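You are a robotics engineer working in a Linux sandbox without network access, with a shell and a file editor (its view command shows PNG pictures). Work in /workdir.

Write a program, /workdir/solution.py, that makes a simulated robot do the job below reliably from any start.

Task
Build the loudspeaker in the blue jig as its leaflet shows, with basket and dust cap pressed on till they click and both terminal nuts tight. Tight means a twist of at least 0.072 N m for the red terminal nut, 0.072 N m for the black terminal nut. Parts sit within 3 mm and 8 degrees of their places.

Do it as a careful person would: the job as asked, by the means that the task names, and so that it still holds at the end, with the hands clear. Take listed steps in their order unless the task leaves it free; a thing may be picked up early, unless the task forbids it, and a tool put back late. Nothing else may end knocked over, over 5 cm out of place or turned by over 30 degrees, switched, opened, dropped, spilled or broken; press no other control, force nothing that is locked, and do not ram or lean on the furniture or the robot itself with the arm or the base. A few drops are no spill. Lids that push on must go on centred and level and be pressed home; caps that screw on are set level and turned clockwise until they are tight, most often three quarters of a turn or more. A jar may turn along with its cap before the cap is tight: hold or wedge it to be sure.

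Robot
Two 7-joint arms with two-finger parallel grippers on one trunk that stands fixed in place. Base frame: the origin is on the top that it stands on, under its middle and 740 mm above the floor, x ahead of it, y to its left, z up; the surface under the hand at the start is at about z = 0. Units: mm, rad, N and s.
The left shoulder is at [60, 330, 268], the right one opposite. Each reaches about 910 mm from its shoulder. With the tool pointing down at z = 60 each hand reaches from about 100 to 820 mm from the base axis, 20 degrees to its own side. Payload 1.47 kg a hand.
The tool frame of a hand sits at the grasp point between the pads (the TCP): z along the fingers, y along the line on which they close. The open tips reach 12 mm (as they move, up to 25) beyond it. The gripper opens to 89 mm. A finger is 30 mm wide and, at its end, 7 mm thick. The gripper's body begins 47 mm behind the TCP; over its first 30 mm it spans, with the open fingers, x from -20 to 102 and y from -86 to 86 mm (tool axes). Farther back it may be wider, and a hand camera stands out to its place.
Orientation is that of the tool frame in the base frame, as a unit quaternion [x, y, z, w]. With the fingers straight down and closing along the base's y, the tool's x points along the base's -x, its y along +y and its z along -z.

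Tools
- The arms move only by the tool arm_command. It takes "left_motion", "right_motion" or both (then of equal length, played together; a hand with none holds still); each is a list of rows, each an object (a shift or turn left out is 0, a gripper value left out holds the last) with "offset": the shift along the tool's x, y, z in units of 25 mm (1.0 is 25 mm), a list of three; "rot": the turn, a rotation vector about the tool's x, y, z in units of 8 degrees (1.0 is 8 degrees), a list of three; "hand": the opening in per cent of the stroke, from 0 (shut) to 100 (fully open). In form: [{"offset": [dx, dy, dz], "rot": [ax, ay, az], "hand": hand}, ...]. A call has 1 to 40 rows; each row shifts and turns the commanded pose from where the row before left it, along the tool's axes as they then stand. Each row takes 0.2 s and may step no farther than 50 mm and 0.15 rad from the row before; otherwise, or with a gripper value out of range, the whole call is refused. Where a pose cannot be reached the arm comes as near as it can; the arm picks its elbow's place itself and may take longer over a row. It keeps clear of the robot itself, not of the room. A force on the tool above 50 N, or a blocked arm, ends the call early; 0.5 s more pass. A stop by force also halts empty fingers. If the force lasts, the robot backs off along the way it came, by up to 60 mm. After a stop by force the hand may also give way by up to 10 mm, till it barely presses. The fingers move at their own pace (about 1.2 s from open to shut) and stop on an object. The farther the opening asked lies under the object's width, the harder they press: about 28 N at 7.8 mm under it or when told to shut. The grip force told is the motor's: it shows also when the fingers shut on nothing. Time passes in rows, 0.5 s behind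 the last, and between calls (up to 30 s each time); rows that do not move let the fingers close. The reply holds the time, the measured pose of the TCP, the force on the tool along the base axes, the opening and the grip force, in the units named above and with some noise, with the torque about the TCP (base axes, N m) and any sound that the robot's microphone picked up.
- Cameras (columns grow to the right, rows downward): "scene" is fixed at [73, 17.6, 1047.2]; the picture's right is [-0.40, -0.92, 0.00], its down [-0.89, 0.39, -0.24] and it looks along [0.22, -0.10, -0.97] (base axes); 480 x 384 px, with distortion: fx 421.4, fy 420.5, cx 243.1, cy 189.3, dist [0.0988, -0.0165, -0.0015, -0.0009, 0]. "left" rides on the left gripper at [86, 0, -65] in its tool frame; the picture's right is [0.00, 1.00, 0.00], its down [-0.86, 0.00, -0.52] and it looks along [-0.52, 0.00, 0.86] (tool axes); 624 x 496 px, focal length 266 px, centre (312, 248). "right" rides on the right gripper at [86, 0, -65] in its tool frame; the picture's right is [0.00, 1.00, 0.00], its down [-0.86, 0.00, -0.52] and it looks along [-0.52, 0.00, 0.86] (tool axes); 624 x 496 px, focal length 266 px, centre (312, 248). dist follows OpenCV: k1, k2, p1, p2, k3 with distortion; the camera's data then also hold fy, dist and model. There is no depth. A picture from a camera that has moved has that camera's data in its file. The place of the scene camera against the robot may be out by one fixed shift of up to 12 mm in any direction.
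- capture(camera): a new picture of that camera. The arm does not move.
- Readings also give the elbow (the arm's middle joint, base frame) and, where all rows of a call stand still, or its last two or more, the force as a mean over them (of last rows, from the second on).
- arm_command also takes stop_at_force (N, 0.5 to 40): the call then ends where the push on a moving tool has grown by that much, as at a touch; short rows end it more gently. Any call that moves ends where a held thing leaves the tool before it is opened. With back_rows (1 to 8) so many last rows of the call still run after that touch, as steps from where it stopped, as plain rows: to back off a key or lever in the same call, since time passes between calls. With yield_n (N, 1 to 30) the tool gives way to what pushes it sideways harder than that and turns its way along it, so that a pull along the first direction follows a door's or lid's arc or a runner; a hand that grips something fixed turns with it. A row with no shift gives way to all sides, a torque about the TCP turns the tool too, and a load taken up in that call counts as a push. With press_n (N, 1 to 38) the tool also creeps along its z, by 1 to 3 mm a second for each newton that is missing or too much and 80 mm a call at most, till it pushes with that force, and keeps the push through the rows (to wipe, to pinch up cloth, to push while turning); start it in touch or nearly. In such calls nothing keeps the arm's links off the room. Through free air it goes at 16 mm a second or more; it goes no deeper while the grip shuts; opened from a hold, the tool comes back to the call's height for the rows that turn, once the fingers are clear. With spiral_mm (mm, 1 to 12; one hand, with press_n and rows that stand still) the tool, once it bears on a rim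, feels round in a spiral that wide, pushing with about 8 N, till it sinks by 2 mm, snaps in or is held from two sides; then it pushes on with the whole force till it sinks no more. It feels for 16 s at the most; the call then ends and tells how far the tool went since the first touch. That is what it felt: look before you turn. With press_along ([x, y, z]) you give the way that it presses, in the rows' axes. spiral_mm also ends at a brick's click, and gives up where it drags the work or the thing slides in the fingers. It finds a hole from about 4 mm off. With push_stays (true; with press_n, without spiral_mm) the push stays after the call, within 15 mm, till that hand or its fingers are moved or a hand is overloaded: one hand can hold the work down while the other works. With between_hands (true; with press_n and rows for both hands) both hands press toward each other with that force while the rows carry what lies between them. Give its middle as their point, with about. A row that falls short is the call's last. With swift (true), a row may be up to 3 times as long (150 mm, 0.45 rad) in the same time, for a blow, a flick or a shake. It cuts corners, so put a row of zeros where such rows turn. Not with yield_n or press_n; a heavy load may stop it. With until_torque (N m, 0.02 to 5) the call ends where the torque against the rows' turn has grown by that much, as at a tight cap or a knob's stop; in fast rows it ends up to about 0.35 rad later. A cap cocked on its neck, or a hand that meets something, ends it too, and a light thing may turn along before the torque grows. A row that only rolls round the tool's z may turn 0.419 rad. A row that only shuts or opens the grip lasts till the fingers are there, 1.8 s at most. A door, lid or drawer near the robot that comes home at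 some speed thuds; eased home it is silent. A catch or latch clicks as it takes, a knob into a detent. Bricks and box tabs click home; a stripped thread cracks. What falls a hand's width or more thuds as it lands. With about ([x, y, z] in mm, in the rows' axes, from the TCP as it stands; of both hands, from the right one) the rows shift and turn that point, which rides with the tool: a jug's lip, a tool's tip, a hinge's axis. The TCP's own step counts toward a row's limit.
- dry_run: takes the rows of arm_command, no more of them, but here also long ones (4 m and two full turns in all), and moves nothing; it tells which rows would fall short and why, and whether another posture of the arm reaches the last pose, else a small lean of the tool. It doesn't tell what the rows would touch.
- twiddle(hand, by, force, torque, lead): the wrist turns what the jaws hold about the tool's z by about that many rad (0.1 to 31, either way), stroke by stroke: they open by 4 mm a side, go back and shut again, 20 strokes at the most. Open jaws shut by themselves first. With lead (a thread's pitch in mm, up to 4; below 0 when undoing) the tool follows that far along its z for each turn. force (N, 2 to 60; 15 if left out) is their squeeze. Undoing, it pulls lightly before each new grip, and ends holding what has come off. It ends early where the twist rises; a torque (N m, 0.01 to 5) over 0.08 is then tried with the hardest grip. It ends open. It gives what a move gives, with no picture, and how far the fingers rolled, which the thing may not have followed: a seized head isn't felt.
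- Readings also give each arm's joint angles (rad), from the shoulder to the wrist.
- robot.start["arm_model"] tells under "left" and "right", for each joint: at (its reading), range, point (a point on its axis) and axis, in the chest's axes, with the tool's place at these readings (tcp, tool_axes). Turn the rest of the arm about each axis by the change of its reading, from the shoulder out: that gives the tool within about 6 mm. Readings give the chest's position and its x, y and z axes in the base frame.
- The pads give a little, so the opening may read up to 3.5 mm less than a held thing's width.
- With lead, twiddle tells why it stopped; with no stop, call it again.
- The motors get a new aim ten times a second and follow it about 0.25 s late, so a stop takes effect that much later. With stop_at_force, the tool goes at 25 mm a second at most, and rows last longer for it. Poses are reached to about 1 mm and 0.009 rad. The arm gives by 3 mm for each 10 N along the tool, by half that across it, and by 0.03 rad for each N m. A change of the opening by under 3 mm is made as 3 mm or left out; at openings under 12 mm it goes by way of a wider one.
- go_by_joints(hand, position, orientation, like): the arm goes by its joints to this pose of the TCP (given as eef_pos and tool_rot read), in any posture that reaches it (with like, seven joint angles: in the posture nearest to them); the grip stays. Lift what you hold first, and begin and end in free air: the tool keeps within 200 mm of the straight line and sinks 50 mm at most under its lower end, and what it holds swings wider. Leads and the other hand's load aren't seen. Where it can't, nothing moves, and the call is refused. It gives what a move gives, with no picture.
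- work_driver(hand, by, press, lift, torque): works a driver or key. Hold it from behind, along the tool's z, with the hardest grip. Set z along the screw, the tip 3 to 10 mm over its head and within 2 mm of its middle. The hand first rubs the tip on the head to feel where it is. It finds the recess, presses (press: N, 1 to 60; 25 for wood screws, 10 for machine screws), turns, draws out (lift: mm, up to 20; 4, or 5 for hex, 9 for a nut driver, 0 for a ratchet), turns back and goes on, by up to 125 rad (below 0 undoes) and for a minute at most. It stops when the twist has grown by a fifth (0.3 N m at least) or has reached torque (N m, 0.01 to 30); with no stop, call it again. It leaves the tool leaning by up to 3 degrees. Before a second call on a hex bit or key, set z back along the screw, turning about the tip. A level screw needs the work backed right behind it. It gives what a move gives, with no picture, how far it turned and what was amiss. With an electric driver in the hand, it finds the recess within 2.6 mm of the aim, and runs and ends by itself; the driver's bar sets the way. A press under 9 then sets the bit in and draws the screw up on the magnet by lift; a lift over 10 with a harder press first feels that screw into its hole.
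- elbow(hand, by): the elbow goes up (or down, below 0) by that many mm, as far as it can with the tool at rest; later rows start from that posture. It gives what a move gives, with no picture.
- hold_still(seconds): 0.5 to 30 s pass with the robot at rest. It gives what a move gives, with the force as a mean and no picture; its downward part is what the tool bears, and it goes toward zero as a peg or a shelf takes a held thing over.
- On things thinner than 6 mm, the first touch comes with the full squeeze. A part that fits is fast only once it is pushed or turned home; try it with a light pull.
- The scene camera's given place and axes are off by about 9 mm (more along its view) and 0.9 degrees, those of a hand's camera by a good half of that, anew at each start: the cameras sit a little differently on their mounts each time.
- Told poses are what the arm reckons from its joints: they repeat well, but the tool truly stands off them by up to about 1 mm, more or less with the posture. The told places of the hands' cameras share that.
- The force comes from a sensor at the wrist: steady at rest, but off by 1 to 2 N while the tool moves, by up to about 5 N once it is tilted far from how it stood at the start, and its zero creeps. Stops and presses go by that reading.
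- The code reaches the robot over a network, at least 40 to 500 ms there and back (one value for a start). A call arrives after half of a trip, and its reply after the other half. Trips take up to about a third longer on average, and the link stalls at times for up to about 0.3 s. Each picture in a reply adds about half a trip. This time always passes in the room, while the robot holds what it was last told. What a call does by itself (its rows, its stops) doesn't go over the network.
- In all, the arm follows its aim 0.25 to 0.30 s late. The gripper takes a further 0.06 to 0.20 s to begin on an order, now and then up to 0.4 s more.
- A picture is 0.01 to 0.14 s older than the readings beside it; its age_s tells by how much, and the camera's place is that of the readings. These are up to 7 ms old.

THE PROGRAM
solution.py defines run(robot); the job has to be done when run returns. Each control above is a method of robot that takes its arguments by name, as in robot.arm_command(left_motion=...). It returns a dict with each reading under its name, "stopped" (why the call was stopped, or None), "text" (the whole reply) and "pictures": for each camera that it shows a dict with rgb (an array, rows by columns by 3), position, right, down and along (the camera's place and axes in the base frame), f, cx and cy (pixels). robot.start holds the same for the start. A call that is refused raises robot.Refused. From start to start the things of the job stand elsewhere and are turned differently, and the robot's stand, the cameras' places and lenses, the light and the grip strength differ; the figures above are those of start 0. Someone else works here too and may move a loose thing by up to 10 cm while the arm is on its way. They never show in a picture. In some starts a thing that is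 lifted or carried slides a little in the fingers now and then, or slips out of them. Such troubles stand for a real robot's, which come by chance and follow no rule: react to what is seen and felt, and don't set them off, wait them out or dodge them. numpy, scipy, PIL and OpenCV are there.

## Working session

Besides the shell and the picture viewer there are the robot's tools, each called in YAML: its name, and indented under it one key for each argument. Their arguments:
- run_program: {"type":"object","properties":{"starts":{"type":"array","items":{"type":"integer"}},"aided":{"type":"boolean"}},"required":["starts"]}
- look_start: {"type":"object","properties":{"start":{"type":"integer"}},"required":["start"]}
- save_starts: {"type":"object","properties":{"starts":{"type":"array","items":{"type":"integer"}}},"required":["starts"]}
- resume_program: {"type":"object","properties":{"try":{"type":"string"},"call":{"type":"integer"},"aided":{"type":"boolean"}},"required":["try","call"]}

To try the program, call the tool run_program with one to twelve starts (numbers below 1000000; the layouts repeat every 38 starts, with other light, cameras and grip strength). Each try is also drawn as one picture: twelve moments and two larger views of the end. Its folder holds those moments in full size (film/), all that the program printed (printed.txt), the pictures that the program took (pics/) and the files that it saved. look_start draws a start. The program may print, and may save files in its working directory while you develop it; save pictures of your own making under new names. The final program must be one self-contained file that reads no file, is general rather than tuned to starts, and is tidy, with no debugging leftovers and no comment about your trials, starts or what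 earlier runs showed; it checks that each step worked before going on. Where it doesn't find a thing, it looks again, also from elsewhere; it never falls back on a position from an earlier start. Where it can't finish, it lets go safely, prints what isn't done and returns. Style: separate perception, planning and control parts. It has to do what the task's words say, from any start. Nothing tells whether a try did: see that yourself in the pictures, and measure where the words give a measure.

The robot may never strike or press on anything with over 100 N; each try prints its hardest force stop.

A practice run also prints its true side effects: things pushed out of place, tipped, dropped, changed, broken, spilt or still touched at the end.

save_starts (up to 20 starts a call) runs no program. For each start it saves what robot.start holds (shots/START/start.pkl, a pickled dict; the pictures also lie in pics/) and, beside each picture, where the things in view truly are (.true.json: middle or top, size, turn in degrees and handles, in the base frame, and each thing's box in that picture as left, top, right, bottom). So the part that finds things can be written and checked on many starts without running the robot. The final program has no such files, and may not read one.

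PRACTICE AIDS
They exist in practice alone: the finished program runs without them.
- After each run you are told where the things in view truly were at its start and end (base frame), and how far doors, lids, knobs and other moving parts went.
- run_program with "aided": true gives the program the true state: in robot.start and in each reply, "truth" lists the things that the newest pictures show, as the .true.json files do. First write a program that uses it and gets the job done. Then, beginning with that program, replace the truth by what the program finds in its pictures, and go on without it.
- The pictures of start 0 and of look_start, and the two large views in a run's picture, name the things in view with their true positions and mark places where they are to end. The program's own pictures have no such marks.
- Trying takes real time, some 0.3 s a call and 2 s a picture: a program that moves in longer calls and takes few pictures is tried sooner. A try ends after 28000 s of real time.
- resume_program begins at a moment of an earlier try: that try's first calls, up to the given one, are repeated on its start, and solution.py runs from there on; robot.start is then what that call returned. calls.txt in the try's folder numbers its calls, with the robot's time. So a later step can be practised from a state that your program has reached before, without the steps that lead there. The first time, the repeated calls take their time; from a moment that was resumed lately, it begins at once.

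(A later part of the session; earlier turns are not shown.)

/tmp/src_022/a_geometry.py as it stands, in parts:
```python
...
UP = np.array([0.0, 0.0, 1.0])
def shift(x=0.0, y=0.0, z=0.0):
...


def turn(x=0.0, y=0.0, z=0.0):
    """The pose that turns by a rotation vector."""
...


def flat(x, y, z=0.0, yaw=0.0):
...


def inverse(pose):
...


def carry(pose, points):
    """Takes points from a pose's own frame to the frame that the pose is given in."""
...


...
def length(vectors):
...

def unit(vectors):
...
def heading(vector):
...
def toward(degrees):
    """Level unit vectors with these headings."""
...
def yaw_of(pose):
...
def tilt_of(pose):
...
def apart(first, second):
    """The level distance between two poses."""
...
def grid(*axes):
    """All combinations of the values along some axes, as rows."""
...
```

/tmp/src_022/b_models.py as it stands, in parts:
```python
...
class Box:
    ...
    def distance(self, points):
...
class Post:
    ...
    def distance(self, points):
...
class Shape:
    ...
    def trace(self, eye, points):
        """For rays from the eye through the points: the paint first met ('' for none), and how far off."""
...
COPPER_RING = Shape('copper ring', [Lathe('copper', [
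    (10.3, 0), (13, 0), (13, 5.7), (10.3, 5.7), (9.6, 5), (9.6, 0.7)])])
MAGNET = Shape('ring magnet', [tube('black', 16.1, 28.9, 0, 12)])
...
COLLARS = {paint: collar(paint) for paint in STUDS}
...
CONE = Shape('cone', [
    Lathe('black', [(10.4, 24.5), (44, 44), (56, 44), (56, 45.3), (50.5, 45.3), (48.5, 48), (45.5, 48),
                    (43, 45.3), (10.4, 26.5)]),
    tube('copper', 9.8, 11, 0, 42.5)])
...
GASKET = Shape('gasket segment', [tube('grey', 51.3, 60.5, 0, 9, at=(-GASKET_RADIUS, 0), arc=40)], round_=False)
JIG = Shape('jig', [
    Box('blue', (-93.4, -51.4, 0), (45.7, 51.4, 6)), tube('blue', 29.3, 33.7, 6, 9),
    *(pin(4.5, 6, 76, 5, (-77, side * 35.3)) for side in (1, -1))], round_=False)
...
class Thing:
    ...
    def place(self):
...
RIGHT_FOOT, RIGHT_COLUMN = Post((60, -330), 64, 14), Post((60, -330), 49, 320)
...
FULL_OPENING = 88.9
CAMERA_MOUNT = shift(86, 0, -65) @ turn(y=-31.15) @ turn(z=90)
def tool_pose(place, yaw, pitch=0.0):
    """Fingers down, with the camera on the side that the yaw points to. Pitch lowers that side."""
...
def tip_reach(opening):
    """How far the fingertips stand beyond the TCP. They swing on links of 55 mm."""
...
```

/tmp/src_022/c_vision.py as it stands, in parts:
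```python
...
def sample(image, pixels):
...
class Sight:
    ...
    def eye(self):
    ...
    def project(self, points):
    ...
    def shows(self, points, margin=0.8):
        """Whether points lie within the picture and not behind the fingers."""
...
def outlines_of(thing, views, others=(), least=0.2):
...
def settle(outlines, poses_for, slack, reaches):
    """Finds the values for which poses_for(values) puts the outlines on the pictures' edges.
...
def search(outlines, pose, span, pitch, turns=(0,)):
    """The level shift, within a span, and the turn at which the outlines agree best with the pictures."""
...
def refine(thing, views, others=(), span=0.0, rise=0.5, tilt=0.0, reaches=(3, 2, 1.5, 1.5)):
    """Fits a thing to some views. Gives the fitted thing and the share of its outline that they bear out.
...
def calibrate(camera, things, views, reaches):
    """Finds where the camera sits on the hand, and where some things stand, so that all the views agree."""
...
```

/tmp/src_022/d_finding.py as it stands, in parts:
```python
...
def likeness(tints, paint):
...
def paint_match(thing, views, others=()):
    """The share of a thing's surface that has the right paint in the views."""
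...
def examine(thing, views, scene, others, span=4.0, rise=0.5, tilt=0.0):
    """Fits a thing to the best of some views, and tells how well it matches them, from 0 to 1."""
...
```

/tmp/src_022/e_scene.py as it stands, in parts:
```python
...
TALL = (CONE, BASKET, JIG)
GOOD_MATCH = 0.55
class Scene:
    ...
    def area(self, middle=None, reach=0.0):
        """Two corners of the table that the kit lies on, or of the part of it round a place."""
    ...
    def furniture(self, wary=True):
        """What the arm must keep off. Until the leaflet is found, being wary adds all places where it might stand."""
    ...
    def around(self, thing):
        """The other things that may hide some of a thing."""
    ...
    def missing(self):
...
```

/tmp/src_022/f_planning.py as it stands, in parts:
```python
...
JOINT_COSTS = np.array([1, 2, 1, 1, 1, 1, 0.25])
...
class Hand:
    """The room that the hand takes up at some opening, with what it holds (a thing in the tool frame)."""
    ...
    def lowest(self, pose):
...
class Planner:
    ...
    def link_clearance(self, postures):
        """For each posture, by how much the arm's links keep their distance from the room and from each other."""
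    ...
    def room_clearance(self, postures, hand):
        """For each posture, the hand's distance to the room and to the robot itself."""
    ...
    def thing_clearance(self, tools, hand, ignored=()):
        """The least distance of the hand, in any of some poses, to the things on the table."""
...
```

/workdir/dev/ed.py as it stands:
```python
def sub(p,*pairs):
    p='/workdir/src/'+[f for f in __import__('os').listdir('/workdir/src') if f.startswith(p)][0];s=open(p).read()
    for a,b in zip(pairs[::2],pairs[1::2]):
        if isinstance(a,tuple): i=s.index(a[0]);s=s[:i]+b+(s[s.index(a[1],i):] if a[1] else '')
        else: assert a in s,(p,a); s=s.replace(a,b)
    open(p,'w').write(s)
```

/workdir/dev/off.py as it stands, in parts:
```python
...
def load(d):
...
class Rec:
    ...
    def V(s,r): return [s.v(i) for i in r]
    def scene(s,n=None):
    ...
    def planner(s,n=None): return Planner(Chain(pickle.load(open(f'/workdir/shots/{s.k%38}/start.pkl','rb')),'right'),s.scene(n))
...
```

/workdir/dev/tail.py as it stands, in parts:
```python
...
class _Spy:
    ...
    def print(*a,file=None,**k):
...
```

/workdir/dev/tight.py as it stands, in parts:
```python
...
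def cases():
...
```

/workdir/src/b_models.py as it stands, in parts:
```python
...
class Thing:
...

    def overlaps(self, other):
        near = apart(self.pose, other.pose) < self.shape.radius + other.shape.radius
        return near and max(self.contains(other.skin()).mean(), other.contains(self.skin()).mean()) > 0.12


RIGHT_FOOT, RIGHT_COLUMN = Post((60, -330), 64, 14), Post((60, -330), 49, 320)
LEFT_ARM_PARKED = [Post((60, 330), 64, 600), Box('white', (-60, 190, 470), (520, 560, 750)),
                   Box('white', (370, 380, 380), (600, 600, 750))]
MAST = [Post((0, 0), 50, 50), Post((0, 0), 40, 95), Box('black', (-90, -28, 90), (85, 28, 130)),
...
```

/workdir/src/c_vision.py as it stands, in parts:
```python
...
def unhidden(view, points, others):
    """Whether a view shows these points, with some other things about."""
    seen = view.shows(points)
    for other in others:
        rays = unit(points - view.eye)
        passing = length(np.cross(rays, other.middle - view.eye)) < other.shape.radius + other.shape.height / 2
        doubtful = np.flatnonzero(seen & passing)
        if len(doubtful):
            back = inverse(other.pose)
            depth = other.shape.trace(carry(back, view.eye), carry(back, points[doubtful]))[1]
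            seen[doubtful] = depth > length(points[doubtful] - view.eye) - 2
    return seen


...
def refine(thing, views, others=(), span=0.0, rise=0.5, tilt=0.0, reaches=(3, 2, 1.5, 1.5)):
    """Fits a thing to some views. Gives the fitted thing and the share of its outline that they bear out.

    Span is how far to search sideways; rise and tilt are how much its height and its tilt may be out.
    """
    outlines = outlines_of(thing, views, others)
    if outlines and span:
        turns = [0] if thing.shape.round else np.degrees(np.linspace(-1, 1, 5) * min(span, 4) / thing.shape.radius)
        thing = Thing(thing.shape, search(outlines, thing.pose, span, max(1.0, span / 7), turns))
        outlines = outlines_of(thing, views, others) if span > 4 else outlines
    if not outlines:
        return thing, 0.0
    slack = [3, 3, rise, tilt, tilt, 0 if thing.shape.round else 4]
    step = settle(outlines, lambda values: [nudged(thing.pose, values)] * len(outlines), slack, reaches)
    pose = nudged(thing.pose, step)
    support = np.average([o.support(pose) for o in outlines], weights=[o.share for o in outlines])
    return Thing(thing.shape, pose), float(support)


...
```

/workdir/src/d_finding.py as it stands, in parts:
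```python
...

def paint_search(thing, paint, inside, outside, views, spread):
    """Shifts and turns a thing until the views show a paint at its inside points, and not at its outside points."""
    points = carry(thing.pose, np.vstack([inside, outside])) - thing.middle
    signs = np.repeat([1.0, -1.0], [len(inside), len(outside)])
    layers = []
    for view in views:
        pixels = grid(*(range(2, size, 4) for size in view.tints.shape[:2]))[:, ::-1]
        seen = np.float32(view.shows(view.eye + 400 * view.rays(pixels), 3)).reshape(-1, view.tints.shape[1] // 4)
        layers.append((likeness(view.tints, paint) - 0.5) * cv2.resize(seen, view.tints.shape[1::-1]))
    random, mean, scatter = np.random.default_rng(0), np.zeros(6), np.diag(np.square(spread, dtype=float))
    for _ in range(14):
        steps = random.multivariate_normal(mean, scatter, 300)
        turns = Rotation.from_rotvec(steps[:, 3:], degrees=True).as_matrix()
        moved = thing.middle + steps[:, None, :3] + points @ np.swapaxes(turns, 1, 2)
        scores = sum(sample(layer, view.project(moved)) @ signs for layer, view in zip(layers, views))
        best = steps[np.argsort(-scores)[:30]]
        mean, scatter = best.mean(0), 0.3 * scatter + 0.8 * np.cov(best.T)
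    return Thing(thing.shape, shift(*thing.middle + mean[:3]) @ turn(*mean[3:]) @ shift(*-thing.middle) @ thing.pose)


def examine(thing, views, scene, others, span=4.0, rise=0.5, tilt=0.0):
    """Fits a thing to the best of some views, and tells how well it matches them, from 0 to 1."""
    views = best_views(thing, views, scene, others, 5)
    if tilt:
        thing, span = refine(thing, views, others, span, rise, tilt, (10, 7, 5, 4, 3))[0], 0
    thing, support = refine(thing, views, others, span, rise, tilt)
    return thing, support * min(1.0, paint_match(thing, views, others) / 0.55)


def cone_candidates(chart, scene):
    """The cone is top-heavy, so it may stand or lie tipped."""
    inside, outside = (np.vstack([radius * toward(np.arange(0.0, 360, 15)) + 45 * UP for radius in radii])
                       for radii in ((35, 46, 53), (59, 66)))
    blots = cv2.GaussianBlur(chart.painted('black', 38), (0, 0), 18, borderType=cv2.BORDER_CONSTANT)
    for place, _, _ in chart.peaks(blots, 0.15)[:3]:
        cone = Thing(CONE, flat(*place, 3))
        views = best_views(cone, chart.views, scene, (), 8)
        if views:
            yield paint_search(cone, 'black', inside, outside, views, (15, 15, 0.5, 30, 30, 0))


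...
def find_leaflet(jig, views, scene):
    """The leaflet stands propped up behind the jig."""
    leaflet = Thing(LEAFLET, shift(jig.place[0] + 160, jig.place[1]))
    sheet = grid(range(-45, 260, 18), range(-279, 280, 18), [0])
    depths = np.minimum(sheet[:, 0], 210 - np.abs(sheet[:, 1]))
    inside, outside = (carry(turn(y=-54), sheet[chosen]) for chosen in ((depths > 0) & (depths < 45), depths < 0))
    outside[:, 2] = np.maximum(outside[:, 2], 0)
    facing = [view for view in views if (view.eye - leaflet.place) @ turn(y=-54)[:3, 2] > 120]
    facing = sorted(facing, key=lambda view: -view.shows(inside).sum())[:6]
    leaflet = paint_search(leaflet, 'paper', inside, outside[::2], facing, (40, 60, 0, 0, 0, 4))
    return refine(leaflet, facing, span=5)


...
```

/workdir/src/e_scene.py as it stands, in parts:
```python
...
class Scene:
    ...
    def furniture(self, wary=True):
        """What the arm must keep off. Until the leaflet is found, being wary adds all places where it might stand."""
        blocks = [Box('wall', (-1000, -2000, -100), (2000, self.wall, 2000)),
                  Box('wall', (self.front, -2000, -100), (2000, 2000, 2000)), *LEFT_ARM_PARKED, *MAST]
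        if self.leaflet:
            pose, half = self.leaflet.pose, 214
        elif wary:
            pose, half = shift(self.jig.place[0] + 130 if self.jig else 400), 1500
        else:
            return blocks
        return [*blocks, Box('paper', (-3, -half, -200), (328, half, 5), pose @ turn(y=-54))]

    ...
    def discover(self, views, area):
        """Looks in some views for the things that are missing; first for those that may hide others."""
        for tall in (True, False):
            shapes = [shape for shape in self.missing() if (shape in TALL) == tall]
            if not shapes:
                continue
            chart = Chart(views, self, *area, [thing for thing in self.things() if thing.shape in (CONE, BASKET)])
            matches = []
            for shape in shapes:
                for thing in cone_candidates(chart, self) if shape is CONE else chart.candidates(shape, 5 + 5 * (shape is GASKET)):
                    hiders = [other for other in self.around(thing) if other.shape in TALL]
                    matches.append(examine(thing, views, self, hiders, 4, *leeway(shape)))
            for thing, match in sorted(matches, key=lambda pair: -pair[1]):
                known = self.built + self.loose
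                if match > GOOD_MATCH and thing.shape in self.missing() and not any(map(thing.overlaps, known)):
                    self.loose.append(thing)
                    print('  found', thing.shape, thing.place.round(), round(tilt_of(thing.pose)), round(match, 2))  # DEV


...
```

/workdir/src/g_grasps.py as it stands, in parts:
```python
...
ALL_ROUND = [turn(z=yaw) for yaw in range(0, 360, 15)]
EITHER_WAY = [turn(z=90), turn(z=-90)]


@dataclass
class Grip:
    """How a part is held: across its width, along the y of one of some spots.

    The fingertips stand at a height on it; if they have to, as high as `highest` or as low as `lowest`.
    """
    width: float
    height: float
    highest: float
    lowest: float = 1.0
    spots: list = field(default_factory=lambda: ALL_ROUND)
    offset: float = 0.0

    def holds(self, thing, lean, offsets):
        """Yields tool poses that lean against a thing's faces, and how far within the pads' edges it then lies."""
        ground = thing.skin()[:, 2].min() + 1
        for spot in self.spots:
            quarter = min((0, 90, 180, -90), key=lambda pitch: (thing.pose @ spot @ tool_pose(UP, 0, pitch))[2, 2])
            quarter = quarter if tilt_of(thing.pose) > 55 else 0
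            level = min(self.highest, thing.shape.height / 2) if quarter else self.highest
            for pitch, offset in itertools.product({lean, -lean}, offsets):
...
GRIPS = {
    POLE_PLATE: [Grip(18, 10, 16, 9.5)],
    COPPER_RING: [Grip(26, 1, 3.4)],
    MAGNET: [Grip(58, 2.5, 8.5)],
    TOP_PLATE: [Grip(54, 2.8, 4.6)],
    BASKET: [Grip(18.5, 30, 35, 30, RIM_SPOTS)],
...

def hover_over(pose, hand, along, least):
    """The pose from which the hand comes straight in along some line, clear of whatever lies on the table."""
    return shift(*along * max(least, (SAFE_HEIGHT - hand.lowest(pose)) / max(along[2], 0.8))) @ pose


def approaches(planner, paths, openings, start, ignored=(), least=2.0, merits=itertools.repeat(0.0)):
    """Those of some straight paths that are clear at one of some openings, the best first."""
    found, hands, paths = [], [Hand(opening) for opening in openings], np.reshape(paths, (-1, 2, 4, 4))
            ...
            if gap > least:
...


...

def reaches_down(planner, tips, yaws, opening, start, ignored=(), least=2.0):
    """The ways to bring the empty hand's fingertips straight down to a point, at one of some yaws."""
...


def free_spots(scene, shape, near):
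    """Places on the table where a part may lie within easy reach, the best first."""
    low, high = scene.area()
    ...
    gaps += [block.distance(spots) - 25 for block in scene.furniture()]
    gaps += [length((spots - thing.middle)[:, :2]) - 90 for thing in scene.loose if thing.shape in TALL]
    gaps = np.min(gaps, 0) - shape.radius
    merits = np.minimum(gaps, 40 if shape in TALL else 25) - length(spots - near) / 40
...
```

```bash
cd /workdir && cat > /tmp/e.py <<'E'
exec(open('/workdir/dev/ed.py').read())
sub('b_','''

RIGHT_FOOT, RIGHT_COLUMN''','''
    def turned_over(self):
        return Thing(self.shape, self.pose @ shift(z=self.shape.height) @ turn(x=180))


@dataclass(eq=False)
class Load(Thing):
    """A thing in the hand, with its pose in the tool frame and its width between the fingers."""
    width: float


REVERSIBLE = (COPPER_RING, MAGNET, GASKET, *COLLARS.values())
RIGHT_FOOT, RIGHT_COLUMN''')
sub('c_',('    outlines = outlines_of(thing, views, others)\n    if outlines and span','    step = settle(outlines, lambda'),'''    outlines, turnable = outlines_of(thing, views, others), not thing.shape.round or abs(thing.pose[2, 2]) < 0.7
    if outlines and span:
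        turns = np.degrees(np.linspace(-span, span, 7) / 60) if turnable else [0]
        thing = Thing(thing.shape, search(outlines, thing.pose, span, max(1.0, span / 7), turns))
        outlines = outlines_of(thing, views, others) if span > 4 else outlines
    if not outlines:
        return thing, 0.0
    slack = [3, 3, rise, tilt, tilt, 4 * turnable]
''')
sub('d_',('def paint_search','def examine'),'''def sketch(view, things):
    """For every fourth pixel of a view: the paint that some things put there, and how far off it is."""
    rows, columns = (range(2, size, 4) for size in view.tints.shape[:2])
    rays = view.rays(grid(rows, columns)[:, ::-1] - 0.5)
    paints, depths = np.full(len(rays), '', 'U8'), 1e4 * view.shows(view.eye + 400 * rays, 3)
    for thing in things:
        near, back = np.flatnonzero(thing.may_meet(view.eye, rays)), inverse(thing.pose)
        if len(near):
            paint, depth = thing.shape.trace(carry(back, view.eye), carry(back, view.eye + rays[near]))
            ahead = depth < depths[near]
            paints[near[ahead]], depths[near[ahead]] = paint[ahead], depth[ahead]
    return paints.reshape(len(rows), -1), np.float32(depths).reshape(len(rows), -1)


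class Traces:
    """What some views show of some paints, apart from what some known things account for."""

    def __init__(self, paints, views, known=()):
        self.views, self.layers = views, {paint: [] for paint in paints}
        for view in views:
            (drawn, depths), size = sketch(view, known), view.tints.shape[1::-1]
            for paint in paints:
                unexplained = cv2.resize(np.float32(~ndimage.binary_dilation(drawn == paint)), size)
                votes = np.minimum(likeness(view.tints, paint) - 0.5, unexplained / 2)
                self.layers[paint].append(np.dstack([votes, cv2.resize(depths, size, interpolation=cv2.INTER_NEAREST)]))

    def at(self, paint, points):
        """How far the views speak for (up to 0.5) or against something of a paint at some points."""
        total = 0
        for view, layer in zip(self.views, self.layers[paint]):
            votes, depths = np.moveaxis(sample(layer, view.project(points)), -1, 0)
            total += votes * (length(points - view.eye) < depths + 2)
        return total / len(self.views)


def paint_search(thing, traces, spread, groups):
    """Shifts and turns a thing until groups of its points, each with a paint and a weight, best meet the traces."""
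    groups = [(paint, carry(thing.pose, points) - thing.middle, weight) for paint, points, weight in groups]
    random, mean, scatter = np.random.default_rng(0), np.zeros(6), np.diag(np.square(spread, dtype=float))
    for _ in range(14):
        steps = random.multivariate_normal(mean, scatter, 300)
        turns = np.swapaxes(Rotation.from_rotvec(steps[:, 3:], degrees=True).as_matrix(), 1, 2)
        scores = sum(weight * traces.at(paint, thing.middle + steps[:, None, :3] + points @ turns).sum(1)
                     for paint, points, weight in groups)
        best = steps[np.argsort(-scores)[:30]]
        mean, scatter = best.mean(0), 0.3 * scatter + 0.8 * np.cov(best.T)
    return Thing(thing.shape, shift(*thing.middle + mean[:3]) @ turn(*mean[3:]) @ shift(*-thing.middle) @ thing.pose)


''',
"""            yield paint_search(cone, 'black', inside, outside, views, (15, 15, 0.5, 30, 30, 0))
""","""            yield paint_search(cone, Traces(['black'], views), (15, 15, 0.5, 30, 30, 0),
                               [('black', inside, 1), ('black', outside, -1)])


def stray_candidates(shape, views, scene, area):
    \"\"\"Poses in which a part may lie that has fallen: any way up, on the table or on other things.\"\"\"
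    paints = [paint for paint, _ in Counter(shape.skin_paints).most_common()]
    traces, sparse = Traces(paints, views, scene.things()), slice(None, None, len(shape.skin) // 90 + 1)
    groups = [(paint, shape.skin[sparse][shape.skin_paints[sparse] == paint], 1) for paint in paints]
    axes = [np.arange(low, high, 4.0) for low, high in (*area.T, (3, 100))]
    spots = grid(*axes).reshape(*map(len, axes), 3)
    votes = np.maximum([traces.at(paints[0], slab) for slab in spots], 0) ** 2
    blots = ndimage.gaussian_filter(votes, np.array([1, 1, 0.4]) * shape.radius / 5)
    cells = np.argwhere((blots >= ndimage.maximum_filter(blots, 7)) & (blots > 0.1 * blots.max()))
    leans = [(0, 0)] + [(lean, yaw) for lean in (60, 120) for yaw in (lean, lean + 120, lean + 240)] + [(180, 0)]
    for cell in sorted(cells, key=lambda cell: -blots[tuple(cell)])[:3]:
        for lean, yaw in leans if shape.round else itertools.product((0, 60), range(0, 360, 72)):
            pose = flat(*spots[tuple(cell)], yaw) @ turn(y=lean) @ shift(z=-shape.height / 2)
            yield paint_search(Thing(shape, pose), traces, [3 + shape.radius / 6] * 3 + [25] * 3, groups)
""",
"""    leaflet = paint_search(leaflet, 'paper', inside, outside[::2], facing, (40, 60, 0, 0, 0, 4))
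""","""    leaflet = paint_search(leaflet, Traces(['paper'], facing), (40, 60, 0, 0, 0, 4),
                           [('paper', inside, 1), ('paper', outside[::2], -1)])
""")
sub('b_','''    def overlaps(self, other):''','''    def may_meet(self, eye, rays):
        return length(np.cross(rays, self.middle - eye)) < np.hypot(self.shape.radius, self.shape.height / 2)

    def overlaps(self, other):''')
sub('c_',('        rays = unit(points - view.eye)\n        passing','        if len(doubtful)'),'''        doubtful = np.flatnonzero(seen & other.may_meet(view.eye, unit(points - view.eye)))
''')
sub('e_',('            for thing, match in sorted(matches',None),'''            self.admit(matches)

    def discover_stray(self, shape, views, area, guesses=()):
        """Looks in some views for a part that has fallen: at some likely poses, and then anywhere in an area."""
        for candidates in ([Thing(shape, pose) for pose in guesses], stray_candidates(shape, views, self, area)):
            if shape in self.missing():
                self.admit([examine(thing, views, self, self.around(thing), 3, 3, 12) for thing in candidates])

    def admit(self, matches):
        """Takes in the missing things that match the pictures best."""
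        for thing, match in sorted(matches, key=lambda pair: -pair[1]):
            if match > GOOD_MATCH and thing.shape in self.missing() and not any(map(thing.overlaps, self.things())):
                self.loose.append(simplest(thing))
                print('  found', thing.shape, thing.place.round(), round(tilt_of(thing.pose)), round(match, 2))  # DEV


def simplest(thing):
    """The same thing, with its top up if its faces are alike, and with its y level if it is round."""
    if thing.shape in REVERSIBLE and thing.pose[2, 2] < 0:
        thing = thing.turned_over()
    return Thing(thing.shape, thing.pose @ turn(z=thing.shape.round * heading(thing.pose[2])))


def leeway(thing):
    """By how much the height and the tilt of a loose thing may differ from what is expected."""
    lies_flat = thing.shape is not CONE and tilt_of(thing.pose) < 0.1 and thing.place[2] < 3
    return (0.5, 0.0) if lies_flat else (4.0, 6.0)


''','4, *leeway(shape)','4, *leeway(thing)')
sub('g_',('def approaches(','def reaches_down'),'''def along_path(path):
    """Poses of the tool on its way in, and beyond it if the path goes on."""
    hover, pose, *beyond = path
    return [shift(*share * (hover - pose)[:3, 3]) @ pose for share in (0, 0.12, 0.3, 0.5, 0.75)] + beyond


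def approaches(planner, paths, openings, start, ignored=(), least=2.0, merits=itertools.repeat(0.0)):
    """Those of some paths that are clear at one of some openings, the best first."""
    found, hands = [], [Hand(opening) for opening in openings]
    for path, postures, reached, merit in zip(paths, *planner.postures(paths), merits) if paths else ():
        for hand in hands if reached else ():
            room = planner.room_clearance(postures, hand).min() - ROOM_MARGIN
            gap = min(room, planner.thing_clearance(along_path(path), hand, ignored) - least) if room > 0 else room
            if gap > 0:
                cramped = np.minimum(postures - planner.chain.low, planner.chain.high - postures).min() < 0.1
                merit += (4 * np.log(min(gap, 18) + 1) + hand.opening / 2 - 4 * cramped
                          - length((postures[0] - start) * JOINT_COSTS))
                found.append(Approach(path, postures[0], hand.opening, merit))
                break
    return sorted(found, key=lambda approach: -approach.merit)


def pitch_for(hold):
    """The pitch of the hand at which a part that sits so in the fingers is upright."""
    return heading(-hold[[2, 0], 2])


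def grasps(planner, thing, start, ignored=()):
    """Yields the ways to take a thing: first square to it, then with the hand leaning more and more.

    A thing that lies upside down is taken with a strong lean, so that the hand can turn it over.
    """
    grips, tilt = GRIPS[thing.shape], tilt_of(thing.pose)
    tiers = [(0, [grips[0].offset]), (0, (9, -9)), *((lean, (12, 4, -5)) for lean in (7, 13, 19, 26, 34, 42, 50))]
    least = 2.0 if thing.skin()[:, 2].min() < 4 else 0.0
    for (lean, offsets), grip in itertools.product(tiers[:-4:-1] if tilt > 130 else tiers, grips):
        hand, paths, merits = Hand(grip.width), [], []
        for pose, within in grip.holds(thing, lean, offsets):
            hold = inverse(pose) @ thing.pose
            paths.append((hover_over(pose, hand, -pose[:3, 2], 40), pose))
            merits.append(2 * min(within, 4) - max(hold[0, 3], -2 * hold[0, 3]) / 8
                          - abs(pitch_for(hold) - np.clip(pitch_for(hold), *PITCHES)) / 3)
        openings = min(grip.width + 13, FULL_OPENING), grip.width + 7
        for grasp in approaches(planner, paths, openings, start, [thing, *ignored], least, merits):
            grasp.width, grasp.square = grip.width, grip is grips[0] and not lean and tilt <= 55
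            grasp.lean = lean  # DEV
            yield grasp


def blockers(planner, thing, start, movable):
    """The fewest of some movable things that have to go before a thing can be taken."""
    def in_the_way(grasp):
        tools, hand, things = along_path(grasp.path), Hand(grasp.opening), planner.scene.things()
        return [other for other in movable if planner.thing_clearance(tools, hand, set(things) - {other}) < 2.5]

    return min(map(in_the_way, itertools.islice(grasps(planner, thing, start, movable), 12)), key=len, default=[])


def pulls(scene, thing):
    """Shifts that take a thing out of a tight place, the best first."""
    skin, others = thing.skin()[::9], [other for other in scene.things() if other is not thing]
    taken = cKDTree(np.vstack([other.skin() for other in others]))

    def freedom(pull):
        gaps = [block.distance(skin + pull + height * UP).min() for block in scene.furniture() for height in (0, 70)]
        crowded = min(taken.query(skin + share * pull)[0].min() for share in (0.2, 0.4, 0.6, 0.8, 1)) < 4
        return min(*gaps, RIGHT_COLUMN.distance(skin + pull).mean() - 70,
                   length(thing.place + pull - scene.jig.place)) - 25 * crowded

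    return sorted(55 * toward(np.arange(0.0, 360, 30)), key=freedom, reverse=True)[:4]


def drags(planner, thing, start):
    """Yields the ways to put an edge of the shut fingers on a thing and to draw it out of a tight place."""
    hand, top = Hand(0), thing.skin()[thing.skin()[:, 2] > thing.skin()[:, 2].max() - 1]
    touches = []
    for lean, side, spin in grid((25, 40), range(0, 360, 30), range(0, 360, 45)):
        pose = turn(*lean * toward(side)) @ tool_pose((0, 0, 0), side + spin)
        tips = carry(pose, grid((-14, 14), (-6, 6), [tip_reach(0)]))
        touches.append(shift(*-tips[tips[:, 2] < tips[:, 2].min() + 0.5].mean(0)) @ pose)
    for share, pull in itertools.product((0.15, 0.5, 0.9), pulls(planner.scene, thing)):
        spot = top[length(top - top[np.argsort(top @ pull)[int(share * len(top))]]) < 7].mean(0)
        paths = [(hover_over(pose, hand, -pose[:3, 2], 40), *(shift(*part * pull) @ pose for part in (0, 0.5, 1)))
                 for pose in shift(*spot) @ np.array(touches)]
        yield from approaches(planner, paths, [0], start, [thing], 1.0)


def placings(planner, load, seats, start, least=0.3):
    """The ways to bring a held part to one of some seats."""
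    hand, poses = Hand(load.width, load), [seat @ inverse(load.pose) for seat in seats]
    paths = [(hover_over(pose, hand, UP, 35), pose) for pose in poses]
    return approaches(planner, paths, (load.width + 7, load.width + 4), start, least=least)


def settings_down(planner, load, spots, start):
    """Yields the ways to set a held part down on one of some spots, as nearly upright as the hand can turn it."""
    needed, stances = pitch_for(load.pose), [np.eye(4)]
    for pitch in np.sign(needed) * np.arange(min(abs(needed) - 5, 62), 25, -10):
        tool = tool_pose((0, 0, 0), 0, pitch)
        tool[:3, 3] = np.r_[-carry(tool, load.middle)[:2], 0.5 - Hand(load.width, load).lowest(tool)]
        stances.append(tool @ load.pose)
    for stance, spot in itertools.product(stances[abs(needed) > 62:], spots):
        yield from placings(planner, load, [shift(*spot) @ spin @ stance for spin in ALL_ROUND], start, 4)


''',
('@dataclass\nclass Approach','def hover_over'),'''@dataclass
class Approach:
    """A path that leads straight in, from a pose in free air to the pose where the fingers do their work."""
    path: tuple
    posture: np.ndarray
    opening: float
    merit: float
    width: float = 0.0
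    square: bool = False

    @property
    def hover(self):
        return self.path[0]

    @property
    def pose(self):
        return self.path[1]


''',
'''EITHER_WAY = [turn(z=90), turn(z=-90)]
''','''EITHER_WAY = [turn(z=90), turn(z=-90)]
PITCHES = (-62, 42)
ROOM_MARGIN = 4.0
''',
'''def free_spots(scene, shape, near):
    """Places on the table where a part may lie within easy reach, the best first."""''','''def free_spots(scene, shape, near, shunned=()):
    """Places on the table where a part may lie within easy reach and away from some others, the best first."""''',
'''    gaps += [length((spots - thing.middle)[:, :2]) - 90 for thing in scene.loose if thing.shape in TALL]
''','''    shunned = [*shunned, *(thing.middle for thing in scene.loose if thing.shape in TALL)]
    gaps += [length((spots - place)[:, :2]) - 90 for place in shunned]
''',
'stances[abs(needed) > 62:]','stances[int(abs(needed) > 62):]')
E
python /tmp/e.py; cat > /tmp/a.py <<'E'
exec(open('/workdir/dev/tight.py').read())
for k,sc,pl,t in cases():
    t0=time.time();g=next(grasps(pl,t,q),None);t1=time.time();d=next(drags(pl,t,q),None)
    print(k,t.shape,t.place.round(),g and (g.lean,g.width),round(t1-t0),round(time.time()-t1),d and ((d.path[-1]-d.pose)[:2,3].round(),(carry(d.pose,(0,0,24))-t.place).round(),d.pose[2,:3],round(d.merit,1),pl.room_clearance(pl.postures([d.path])[0][0],Hand(0)).min().round(1)))
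r=Rec('022_start6');sc=r.scene();print([ (i,s['call']) for i,s in enumerate(r.shots[:12])])
for d in ('022_start6','022_start3','022_start0'):
  r=Rec(d);sc=r.scene();V=r.V(range(3,8))
  for P in (sc.jig.pose,sc.jig.pose@flat(-48,0,0,180)):
    r.cam.mount=CAMERA_MOUNT;j=Thing(JIG,P);calibrate(r.cam,[j],V,(24,20,16,12,8,5,3,2));print(d,j.place.round(1),round(yaw_of(j.pose),1),refine(j,V)[1],paint_match(j,V))
E
time python /tmp/a.py
```

```text
0 gasket segment [ 362. -466.    0.] None 1 8 None
9 gasket segment [ 144. -499.    0.] None 1 3 (array([28., 48.]), array([-1., -5., 13.]), array([-0.  , -0.64, -0.77]), np.float64(7.2), np.float64(11.8))
10 black collar [ 345. -773.    0.] None 2 8 None
16 red collar [ 318. -571.    0.] None 2 1 (array([28., 48.]), array([-5., -6., 12.]), array([ 0.  ,  0.64, -0.77]), np.float64(2.6), np.float64(6.2))
28 black nut [ 618. -374.    0.] None 2 8 None
31 gasket segment [ 401. -467.    0.] None 1 7 (array([48., 28.]), array([25., 16., 12.]), array([-0.  , -0.42, -0.91]), np.float64(5.6), np.float64(8.4))
31 black nut [  2. -74.   0.] None 2 3 (array([ -0., -55.]), array([-3.,  2., 16.]), array([ 0.  , -0.64, -0.77]), np.float64(0.2), np.float64(5.9))
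33 gasket segment [ 344. -576.    0.] None 1 2 (array([48., 28.]), array([-29.,   5.,  18.]), array([-0.64,  0.  , -0.77]), np.float64(5.7), np.float64(10.1))
5 gasket segment [ 208. -431.    0.] (50, 10.5) 1 1 (array([28., 48.]), array([  4., -22.,  18.]), array([-0.45, -0.45, -0.77]), np.float64(10.3), np.float64(26.2))
7 gasket segment [  51. -458.   -2.] (26, 10.5) 1 1 (array([-55.,   0.]), array([ 31., -15.,  18.]), array([-0.64,  0.  , -0.77]), np.float64(3.9), np.float64(14.3))
24 gasket segment [  56. -250.    0.] (26, 10.5) 1 9 None
[(0, 1), (1, 6), (2, 9), (3, 12), (4, 15), (5, 18), (6, 21), (7, 24), (8, 28), (9, 31), (10, 34), (11, 38)]
022_start6 [ 287.2 -385.6    0.2] -179.4 0.5790122192778552 0.8261056542396545
022_start6 [ 335.2 -385.1    0.2] 0.6 0.8292240437630287 0.8766165375709534
022_start3 [ 383.3 -335.5    0. ] 0.2 0.8420988719462311 0.8845295906066895
022_start3 [ 335.2 -335.7    0. ] -179.7 0.6085170568509994 0.8111250400543213
022_start0 [ 385.9 -134.8    0.1] 0.2 0.8248073531675784 0.9153668284416199
022_start0 [ 338.1 -135.     0.1] -179.6 0.5688360020677241 0.8400217890739441
real	1m7.136s
user	1m6.854s
sys	0m0.414s
```

```bash
cd /workdir && cat > /tmp/e.py <<'E'
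exec(open('/workdir/dev/ed.py').read())
sub('g_',('def pulls(','def placings'),'''def pulls(scene, thing):
    """Shifts that take a thing out of a tight place, the best first."""
    skin = thing.skin()[::9]
    taken = cKDTree(np.vstack([other.skin() for other in scene.things() if other is not thing]))

    def freedom(pull):
        swept = skin + np.linspace(pull / 5, pull, 9)[:, None]
        gaps = [block.distance(skin + pull + height * UP).min() for block in scene.furniture() for height in (0, 70)]
        gaps += [RIGHT_COLUMN.distance(skin + pull).mean() - 80, length(thing.place + pull - scene.jig.place) - 40]
        barred = min(block.distance(swept).min() for block in [*scene.furniture(), RIGHT_FOOT]) < -2
        return min(*gaps, 70) - length(pull) / 8 - 35 * (taken.query(swept)[0].min() < 4) - 200 * barred

    shifts = [reach * toward(side) for reach, side in grid((50, 85, 125), range(0, 360, 30))]
    return sorted(shifts, key=freedom, reverse=True)[:12]


def drags(planner, thing, start):
    """Yields the ways to put an edge of the shut fingers on a thing and to draw it out of a tight place."""
    hand, top = Hand(0), thing.skin()[thing.skin()[:, 2] > thing.skin()[:, 2].max() - 1]
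    touches, ways_in = [], []
    for lean, side, spin in grid((22, 35, 46), range(0, 360, 30), range(0, 360, 45)):
        pose = turn(*lean * toward(side)) @ tool_pose((0, 0, 0), side + spin)
        tips = carry(pose, grid((-14, 14), (-6, 6), [tip_reach(0)]))
        touches.append(shift(*-tips[tips[:, 2] < tips[:, 2].min() + 0.5].mean(0)) @ pose)
    for side in toward(np.arange(30.0, 360, 60)):
        spot = top[length(top - top[(top @ side).argmax()]) < 9].mean(0)
        paths = [(hover_over(pose, hand, -pose[:3, 2], 40), pose) for pose in shift(*spot) @ np.array(touches)]
        ways_in += [(spot, way.path) for way in approaches(planner, paths, [0], start, [thing], 0.5)[:12]]
    for pull in pulls(planner.scene, thing):
        paths = [(*path, *(shift(*share * pull) @ path[1] for share in (0.25, 0.5, 0.75, 1))) for _, path in ways_in]
        tipping = [thing.shape.round * (spot - thing.middle) @ unit(pull) for spot, _ in ways_in]
        yield from approaches(planner, paths, [0], start, [thing], 0.5, np.negative(tipping))


''')
E
python /tmp/e.py; cat > /tmp/a.py <<'E'
exec(open('/workdir/dev/tight.py').read())
for k,sc,pl,t in cases():
    t1=time.time();d=next(drags(pl,t,q),None)
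    print(k,t.shape,t.place.round(),round(time.time()-t1),*(((d.path[-1]-d.pose)[:2,3].round(),(carry(d.pose,(0,0,24))-t.place).round(),d.pose[:3,2],d.pose[:3,0],round(d.merit,1),pl.room_clearance(pl.postures([d.path])[0][0],Hand(0)).min().round(1)) if d else ()))
E
time python /tmp/a.py; ./lg 022_start0 157 200 330 | grep -e REFUSED.go | grep -v '^#' | head -4;  grep '^REFUSED' runs/022_start*/log.txt | cut -c1-200
```

```text
0 gasket segment [ 362. -466.    0.] 4 [43. 25.] [ 2. -0. 14.] [-0.62 -0.36 -0.69] [-0.5   0.87 -0.  ] -3.2 4.2
9 gasket segment [ 144. -499.    0.] 4 [74. 42.] [-12.  35.  17.] [-0.57  0.   -0.82] [-0.82  0.    0.57] 11.0 23.9
10 black collar [ 345. -773.    0.] 3
16 red collar [ 318. -571.    0.] 4 [42. 74.] [-5. -1. 12.] [-0.36 -0.62 -0.69] [ 0.87 -0.5   0.  ] 2.6 7.3
28 black nut [ 618. -374.    0.] 3
31 gasket segment [ 401. -467.    0.] 5 [43. 25.] [25. 20. 12.] [ 0.19 -0.32 -0.93] [-0.87 -0.5   0.  ] 5.8 8.7
31 black nut [  2. -74.   0.] 4 [-74. -43.] [14.  1. 22.] [ 0.62  0.36 -0.69] [0.6  0.35 0.72] 7.0 10.1
33 gasket segment [ 344. -576.    0.] 4 [-108.   62.] [-39.  10.  19.] [-0.36 -0.62 -0.69] [ 0.86  0.07 -0.51] 7.4 14.9
5 gasket segment [ 208. -431.    0.] 6 [74. 42.] [-18.  28.  17.] [-0.5  -0.29 -0.82] [-0.71 -0.41  0.57] 10.7 37.7
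7 gasket segment [  51. -458.   -2.] 3 [-125.    0.] [-24.  -3.  19.] [ 0.72 -0.   -0.69] [-0.49  0.71 -0.51] 8.6 17.2
24 gasket segment [  56. -250.    0.] 4
runs/022_start0/log.txt:REFUSED go_by_joints {'hand': 'right', 'position': [176.33, -166.85, 100.33], 'like': [0.25, -1.17, 0.88, 3.05, 0.85, 1.23, 2.42]} it found no way there; nothing moved
runs/022_start0/log.txt:REFUSED go_by_joints {'hand': 'right', 'position': [172.33, -167.69, 100.33], 'like': [0.27, -1.18, 0.87, 3.06, 0.85, 1.24, 1.91]} it found no way there; nothing moved
runs/022_start0/log.txt:REFUSED go_by_joints {'hand': 'right', 'position': [180.22, -168.11, 100.33], 'like': [0.22, -1.16, 0.88, 3.05, 0.85, 1.22, 2.92]} it found no way there; nothing moved
runs/022_start0/log.txt:REFUSED go_by_joints {'hand': 'right', 'position': [182.95, -171.16, 100.33], 'like': [0.21, -1.16, 0.88, 3.05, 0.85, 1.22, -2.86]} it found no way there; nothing moved
runs/022_start0/log.txt:REFUSED go_by_joints {'hand': 'right', 'position': [192.06, -164.97, 99.62], 'like': [0.15, -1.11, 0.91, 3.02, 0.87, 1.19, -2.36]} it found no way there; nothing moved
runs/022_start0/log.txt:REFUSED go_by_joints {'hand': 'right', 'position': [191.21, -160.97, 99.62], 'like': [0.15, -1.1, 0.92, 3.01, 0.87, 1.18, -2.88]} it found no way there; nothing moved
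runs/022_start0/log.txt:REFUSED go_by_joints {'hand': 'right', 'position': [176.28, -164.13, 99.62], 'like': [0.25, -1.15, 0.88, 3.04, 0.85, 1.22, 0.85]} it found no way there; nothing moved
runs/022_start0/log.txt:REFUSED go_by_joints {'hand': 'right', 'position': [177.55, -160.24, 99.62], 'like': [0.24, -1.13, 0.9, 3.03, 0.86, 1.2, 1.38]} it found no way there; nothing moved
runs/022_start2/log.txt:REFUSED go_by_joints {'hand': 'right', 'position': [597.36, 63.49, 303.09], 'like': [0.63, 0.95, -0.0, 0.4, -0.0, 1.79, -0.68]} it found no way there; nothing moved
real	0m46.400s
user	0m46.021s
sys	0m0.438s
```

```bash
cd /workdir && grep -h '^[0-9]* go_by_joints' runs/0[12]*/log.txt | grep "'right'" | sed -E "s/.*'position': (\[[^]]*\]).*'like': \[([^]]*)\].*/\2, \1/" | sort -t, -k4 -g | tail -6; cat > /tmp/a.py <<'E'
exec(open('/workdir/dev/tight.py').read())
for k,sc,pl,t in cases():
  if k in(10,28):
    hand=Hand(0);touches=[];G=grid((22, 35, 46), range(0, 360, 30), range(0, 360, 45))
    for lean, side, spin in G:
        pose = turn(*lean * toward(side)) @ tool_pose((0, 0, 0), side + spin)
        tips = carry(pose, grid((-14, 14), (-6, 6), [tip_reach(0)]))
        touches.append(shift(*-tips[tips[:, 2] < tips[:, 2].min() + 0.5].mean(0)) @ pose)
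    P=shift(*t.place+t.shape.height*UP)@np.array(touches)
    g=np.array([min(b.distance(carry(p,hand.skin)).min() for b in sc.furniture()) for p in P]);Q,ok=pl.postures([(hover_over(p,hand,-p[:3,2],40),p) for p in P])
    print(k,(g>4).sum(),ok.sum(),(ok&(g>4)).sum(),[(o.shape,o.place.round()) for o in sc.loose if apart(o.pose,t.pose)<160],sc.leaflet.place,pl.chain.low,pl.chain.high)
    for i in np.flatnonzero(ok&(g>4))[:14]: print(G[i],g[i].round(1),pl.room_clearance(Q[i],hand).round(1),round(pl.thing_clearance([P[i]],hand,[t]),1))
E
time python /tmp/a.py
```

```text
0.3, -1.32, 0.54, 3.06, 0.53, 1.4, 1.39, [177.16, -205.48, 143.57]
0.08, -0.92, -0.44, 3.07, -0.43, 0.92, 0.04, [277.52, -384.07, 114.85]
0.1, -1.09, 0.0, 3.1, -0.29, 1.35, -0.85, [197.84, -380.28, 125.09]
-0.2, -1.29, 0.0, 3.11, 0.0, 1.32, -2.3, [216.48, -363.24, 143.82]
1.21, -1.36, 0.0, 3.11, 0.0, 1.39, 1.73, [112.73, -188.53, 147.71]
-0.32, -1.43, -0.35, 3.12, -0.35, 1.44, -0.85, [180.33, -419.92, 140.83]
10 6 112 6 [(black collar, array([ 345., -773.,    0.])), (cone, array([ 328., -693.,    9.])), (gasket segment, array([ 329., -688.,    0.]))] [ 542. -435.    0.] [-3.02 -1.99 -3.02 -0.02 -3.02 -1.63 -3.02] [3.02 2.03 3.02 3.13 3.02 3.08 3.02]
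[ 46. 150.   0.] 4.4 [67.4  4.4] -22.4
[ 46. 150. 180.] 4.4 [67.4  4.4] -22.4
[ 46. 180.   0.] 11.0 [77.7  7.5] -19.5
[ 46. 180. 180.] 11.0 [77.7  7.5] -19.5
[ 46. 210.   0.] 4.4 [67.4  4.4] -19.1
[ 46. 210. 180.] 4.4 [67.4  4.4] -19.1
28 1 64 0 [(gasket segment, array([ 614., -462.,    0.])), (black nut, array([ 618., -374.,    0.]))] [ 542. -135.    0.] [-3.02 -1.99 -3.02 -0.02 -3.02 -1.63 -3.02] [3.02 2.03 3.02 3.13 3.02 3.08 3.02]
real	0m2.448s
user	0m2.313s
sys	0m0.332s
```

```bash
cd /workdir && cat > /tmp/a.py <<'E'
exec(open('/workdir/dev/tight.py').read())
import inspect
for k,sc,pl,t in cases():
  if k in(28,):
    hand=Hand(0)
    for lean in (35,40,46,50):
     for side in (255,270,285):
      for spin in (0,180):
        pose = turn(*lean * toward(side)) @ tool_pose((0, 0, 0), side + spin)
        tips = carry(pose, grid((-14, 14), (-6, 6), [tip_reach(0)]))
        p=shift(*t.place+t.shape.height*UP)@shift(*-tips[tips[:, 2] < tips[:, 2].min() + 0.5].mean(0)) @ pose
        P=np.array([hover_over(p,hand,-p[:3,2],40),p]);Q,ok=pl.chain.postures(P)
        if spin==0: print(lean,side,spin,np.array([b.distance(carry(p,hand.skin)).min() for b in sc.furniture()])[[0,-1]],ok,Q[:,4:].ravel(),pl.link_clearance(Q))
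E
time python /tmp/a.py
```

```text
35 255 0 [21.13 -9.04] [False  True] [-1.54  0.04 -3.11 -2.06  0.06 -2.58] [ -7.65 -21.22]
35 270 0 [ 5.5 -9. ] [ True  True] [-1.03 -0.2   2.34 -0.26 -0.34  1.69] [-31.55 -13.1 ]
35 285 0 [-8.33 -4.15] [ True  True] [ 1.4   0.19 -0.1   1.8   0.17 -0.47] [ 2.63 14.52]
40 255 0 [23.33 -8.42] [ True  True] [-2.12  0.09 -2.5  -2.44  0.14 -2.16] [-0.16 -7.91]
40 270 0 [ 5.5  -4.71] [ True  True] [-0.35 -0.39  1.74 -0.19 -0.51  1.63] [ -8.19 -12.32]
40 285 0 [-10.15   2.41] [ True  True] [ 1.78  0.23 -0.49  2.09  0.24 -0.78] [-4.29  6.57]
46 255 0 [25.84 -4.5 ] [ True  True] [-2.48  0.22 -2.08 -2.65  0.28 -1.91] [10.51  2.89]
46 270 0 [5.5  2.88] [ True  True] [-0.23 -0.64  1.62 -0.16 -0.7   1.59] [ -7.83 -13.51]
46 285 0 [-12.14   7.69] [ True  True] [ 2.08  0.34 -0.83  2.31  0.36 -1.04] [-11.61  -3.51]
50 255 0 [27.41 -2.42] [ True  True] [-2.58  0.34 -1.95 -2.72  0.4  -1.83] [16.07  8.  ]
50 270 0 [5.5  7.57] [ True  True] [-0.21 -0.81  1.59 -0.15 -0.83  1.58] [-10.31 -14.84]
50 285 0 [-13.33   7.87] [ True  True] [ 2.19  0.44 -0.98  2.4   0.46 -1.15] [-17.18  -9.59]
real	0m1.455s
user	0m1.378s
sys	0m0.287s
```

```bash
cd /workdir && cat > /tmp/e.py <<'E'
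exec(open('/workdir/dev/ed.py').read())
sub('g_',('def drags(','def placings'),'''def touches(thing, count, random):
    """Yields some paths of all kinds that put the lowest edge of the shut fingers on top of a thing."""
    hand, top = Hand(0), thing.skin()[thing.skin()[:, 2] > thing.skin()[:, 2].max() - 1]
    for lean, side, spin, end in random.uniform((15, 0, 0, 0), (52, 360, 360, 360), (count, 4)):
        pose = turn(*lean * toward(side)) @ tool_pose((0, 0, 0), side + 22.5 * round(spin / 22.5))
        spot = top[length(top - top[(top @ toward(end)).argmax()]) < 9].mean(0)
        pose = shift(*spot - lowest_edge(pose)) @ pose
        yield hover_over(pose, hand, -pose[:3, 2], 40), pose


def lowest_edge(pose):
    tips = carry(pose, grid((-14, 14), (-6, 6), [tip_reach(0)]))
    return tips[tips[:, 2] < tips[:, 2].min() + 0.5].mean(0)


def drags(planner, thing, start, ignored=(), rounds=8):
    """Yields the ways to draw a thing out of a tight place with a fingertip, best by its far side."""
    random, shifts = np.random.default_rng(0), pulls(planner.scene, thing)
    for _ in range(rounds):
        ways_in = approaches(planner, list(touches(thing, 1500, random)), [0], start, [thing, *ignored], 0.5)[:40]
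        for pull in shifts:
            paths = [(*way.path, *(shift(*pull * part / 4) @ way.pose for part in (1, 2, 3, 4))) for way in ways_in]
            merits = [thing.shape.round * (thing.middle - lowest_edge(way.pose)) @ unit(pull) for way in ways_in]
            yield from approaches(planner, paths, [0], start, [thing, *ignored], 0.5, merits)


''',
('def blockers(','def pulls'),'''def blockers(planner, ways, movable):
    """The fewest of some movable things that have to go before one of some ways is clear."""
    def in_the_way(way):
        tools, hand, things = along_path(way.path), Hand(way.opening), planner.scene.things()
        return [other for other in movable if planner.thing_clearance(tools, hand, set(things) - {other}) < 2.5]

    return min(map(in_the_way, itertools.islice(ways, 12)), key=len, default=[])


''')
sub('e_','self.leaflet.pose, 214','self.leaflet.pose, 212')
E
python /tmp/e.py; cat > /tmp/a.py <<'E'
exec(open('/workdir/dev/tight.py').read())
for k,sc,pl,t in cases():
    t1=time.time();d=next(drags(pl,t,q,[o for o in sc.loose if o.shape is CONE and k in(10,24)]),None)
    print(k,t.shape,t.place.round(),round(time.time()-t1),*(((d.path[-1]-d.pose)[:2,3].round(),(lowest_edge(d.pose)-t.place).round(),d.pose[:3,2],d.pose[:3,0],round(d.merit,1),pl.room_clearance(pl.postures([d.path])[0][0],Hand(0)).min().round(1)) if d else ()))
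E
time python /tmp/a.py
```

```text
0 gasket segment [ 362. -466.    0.] 3 [ 0. 50.] [34. -5.  9.] [-0.47 -0.55 -0.69] [-0.76  0.65  0.  ] -1.3 5.0
9 gasket segment [ 144. -499.    0.] 3 [74. 42.] [ 2. 33.  9.] [-0.56 -0.14 -0.82] [-0.79 -0.2   0.58] 11.1 25.8
10 black collar [ 345. -773.    0.] 3 [42. 74.] [ 1. -4.  8.] [-0.01 -0.68 -0.73] [ 1.   -0.02  0.  ] 4.2 5.7
16 red collar [ 318. -571.    0.] 3 [42. 74.] [-3.  2.  8.] [-0.36 -0.67 -0.65] [-0.84 -0.07  0.54] 5.6 10.7
28 black nut [ 618. -374.    0.] 3 [-125.    0.] [-6.  3. 12.] [ 0.77  0.15 -0.62] [-0.19  0.98  0.  ] -7.2 4.3
31 gasket segment [ 401. -467.    0.] 4 [43. 25.] [25. 24.  9.] [ 0.11 -0.49 -0.86] [-0.83 -0.53  0.19] 2.1 5.2
31 black nut [  2. -74.   0.] 4 [-74. -42.] [ 6. -1. 12.] [ 0.57  0.52 -0.64] [-0.81  0.22 -0.54] 10.4 13.1
33 gasket segment [ 344. -576.    0.] 4 [-108.   62.] [-32.  14.   9.] [-0.36 -0.67 -0.65] [-0.84 -0.07  0.54] 5.5 17.6
5 gasket segment [ 208. -431.    0.] 4 [74. 42.] [-7. 16.  9.] [-0.55 -0.32 -0.77] [-0.81 -0.02  0.59] 11.0 31.4
7 gasket segment [  51. -458.   -2.] 3 [-125.    0.] [-33.   2.   9.] [ 0.6  -0.03 -0.8 ] [0.05 1.   0.  ] 8.6 17.1
24 gasket segment [  56. -250.    0.] 29
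real	1m2.867s
user	1m2.779s
sys	0m0.280s
```

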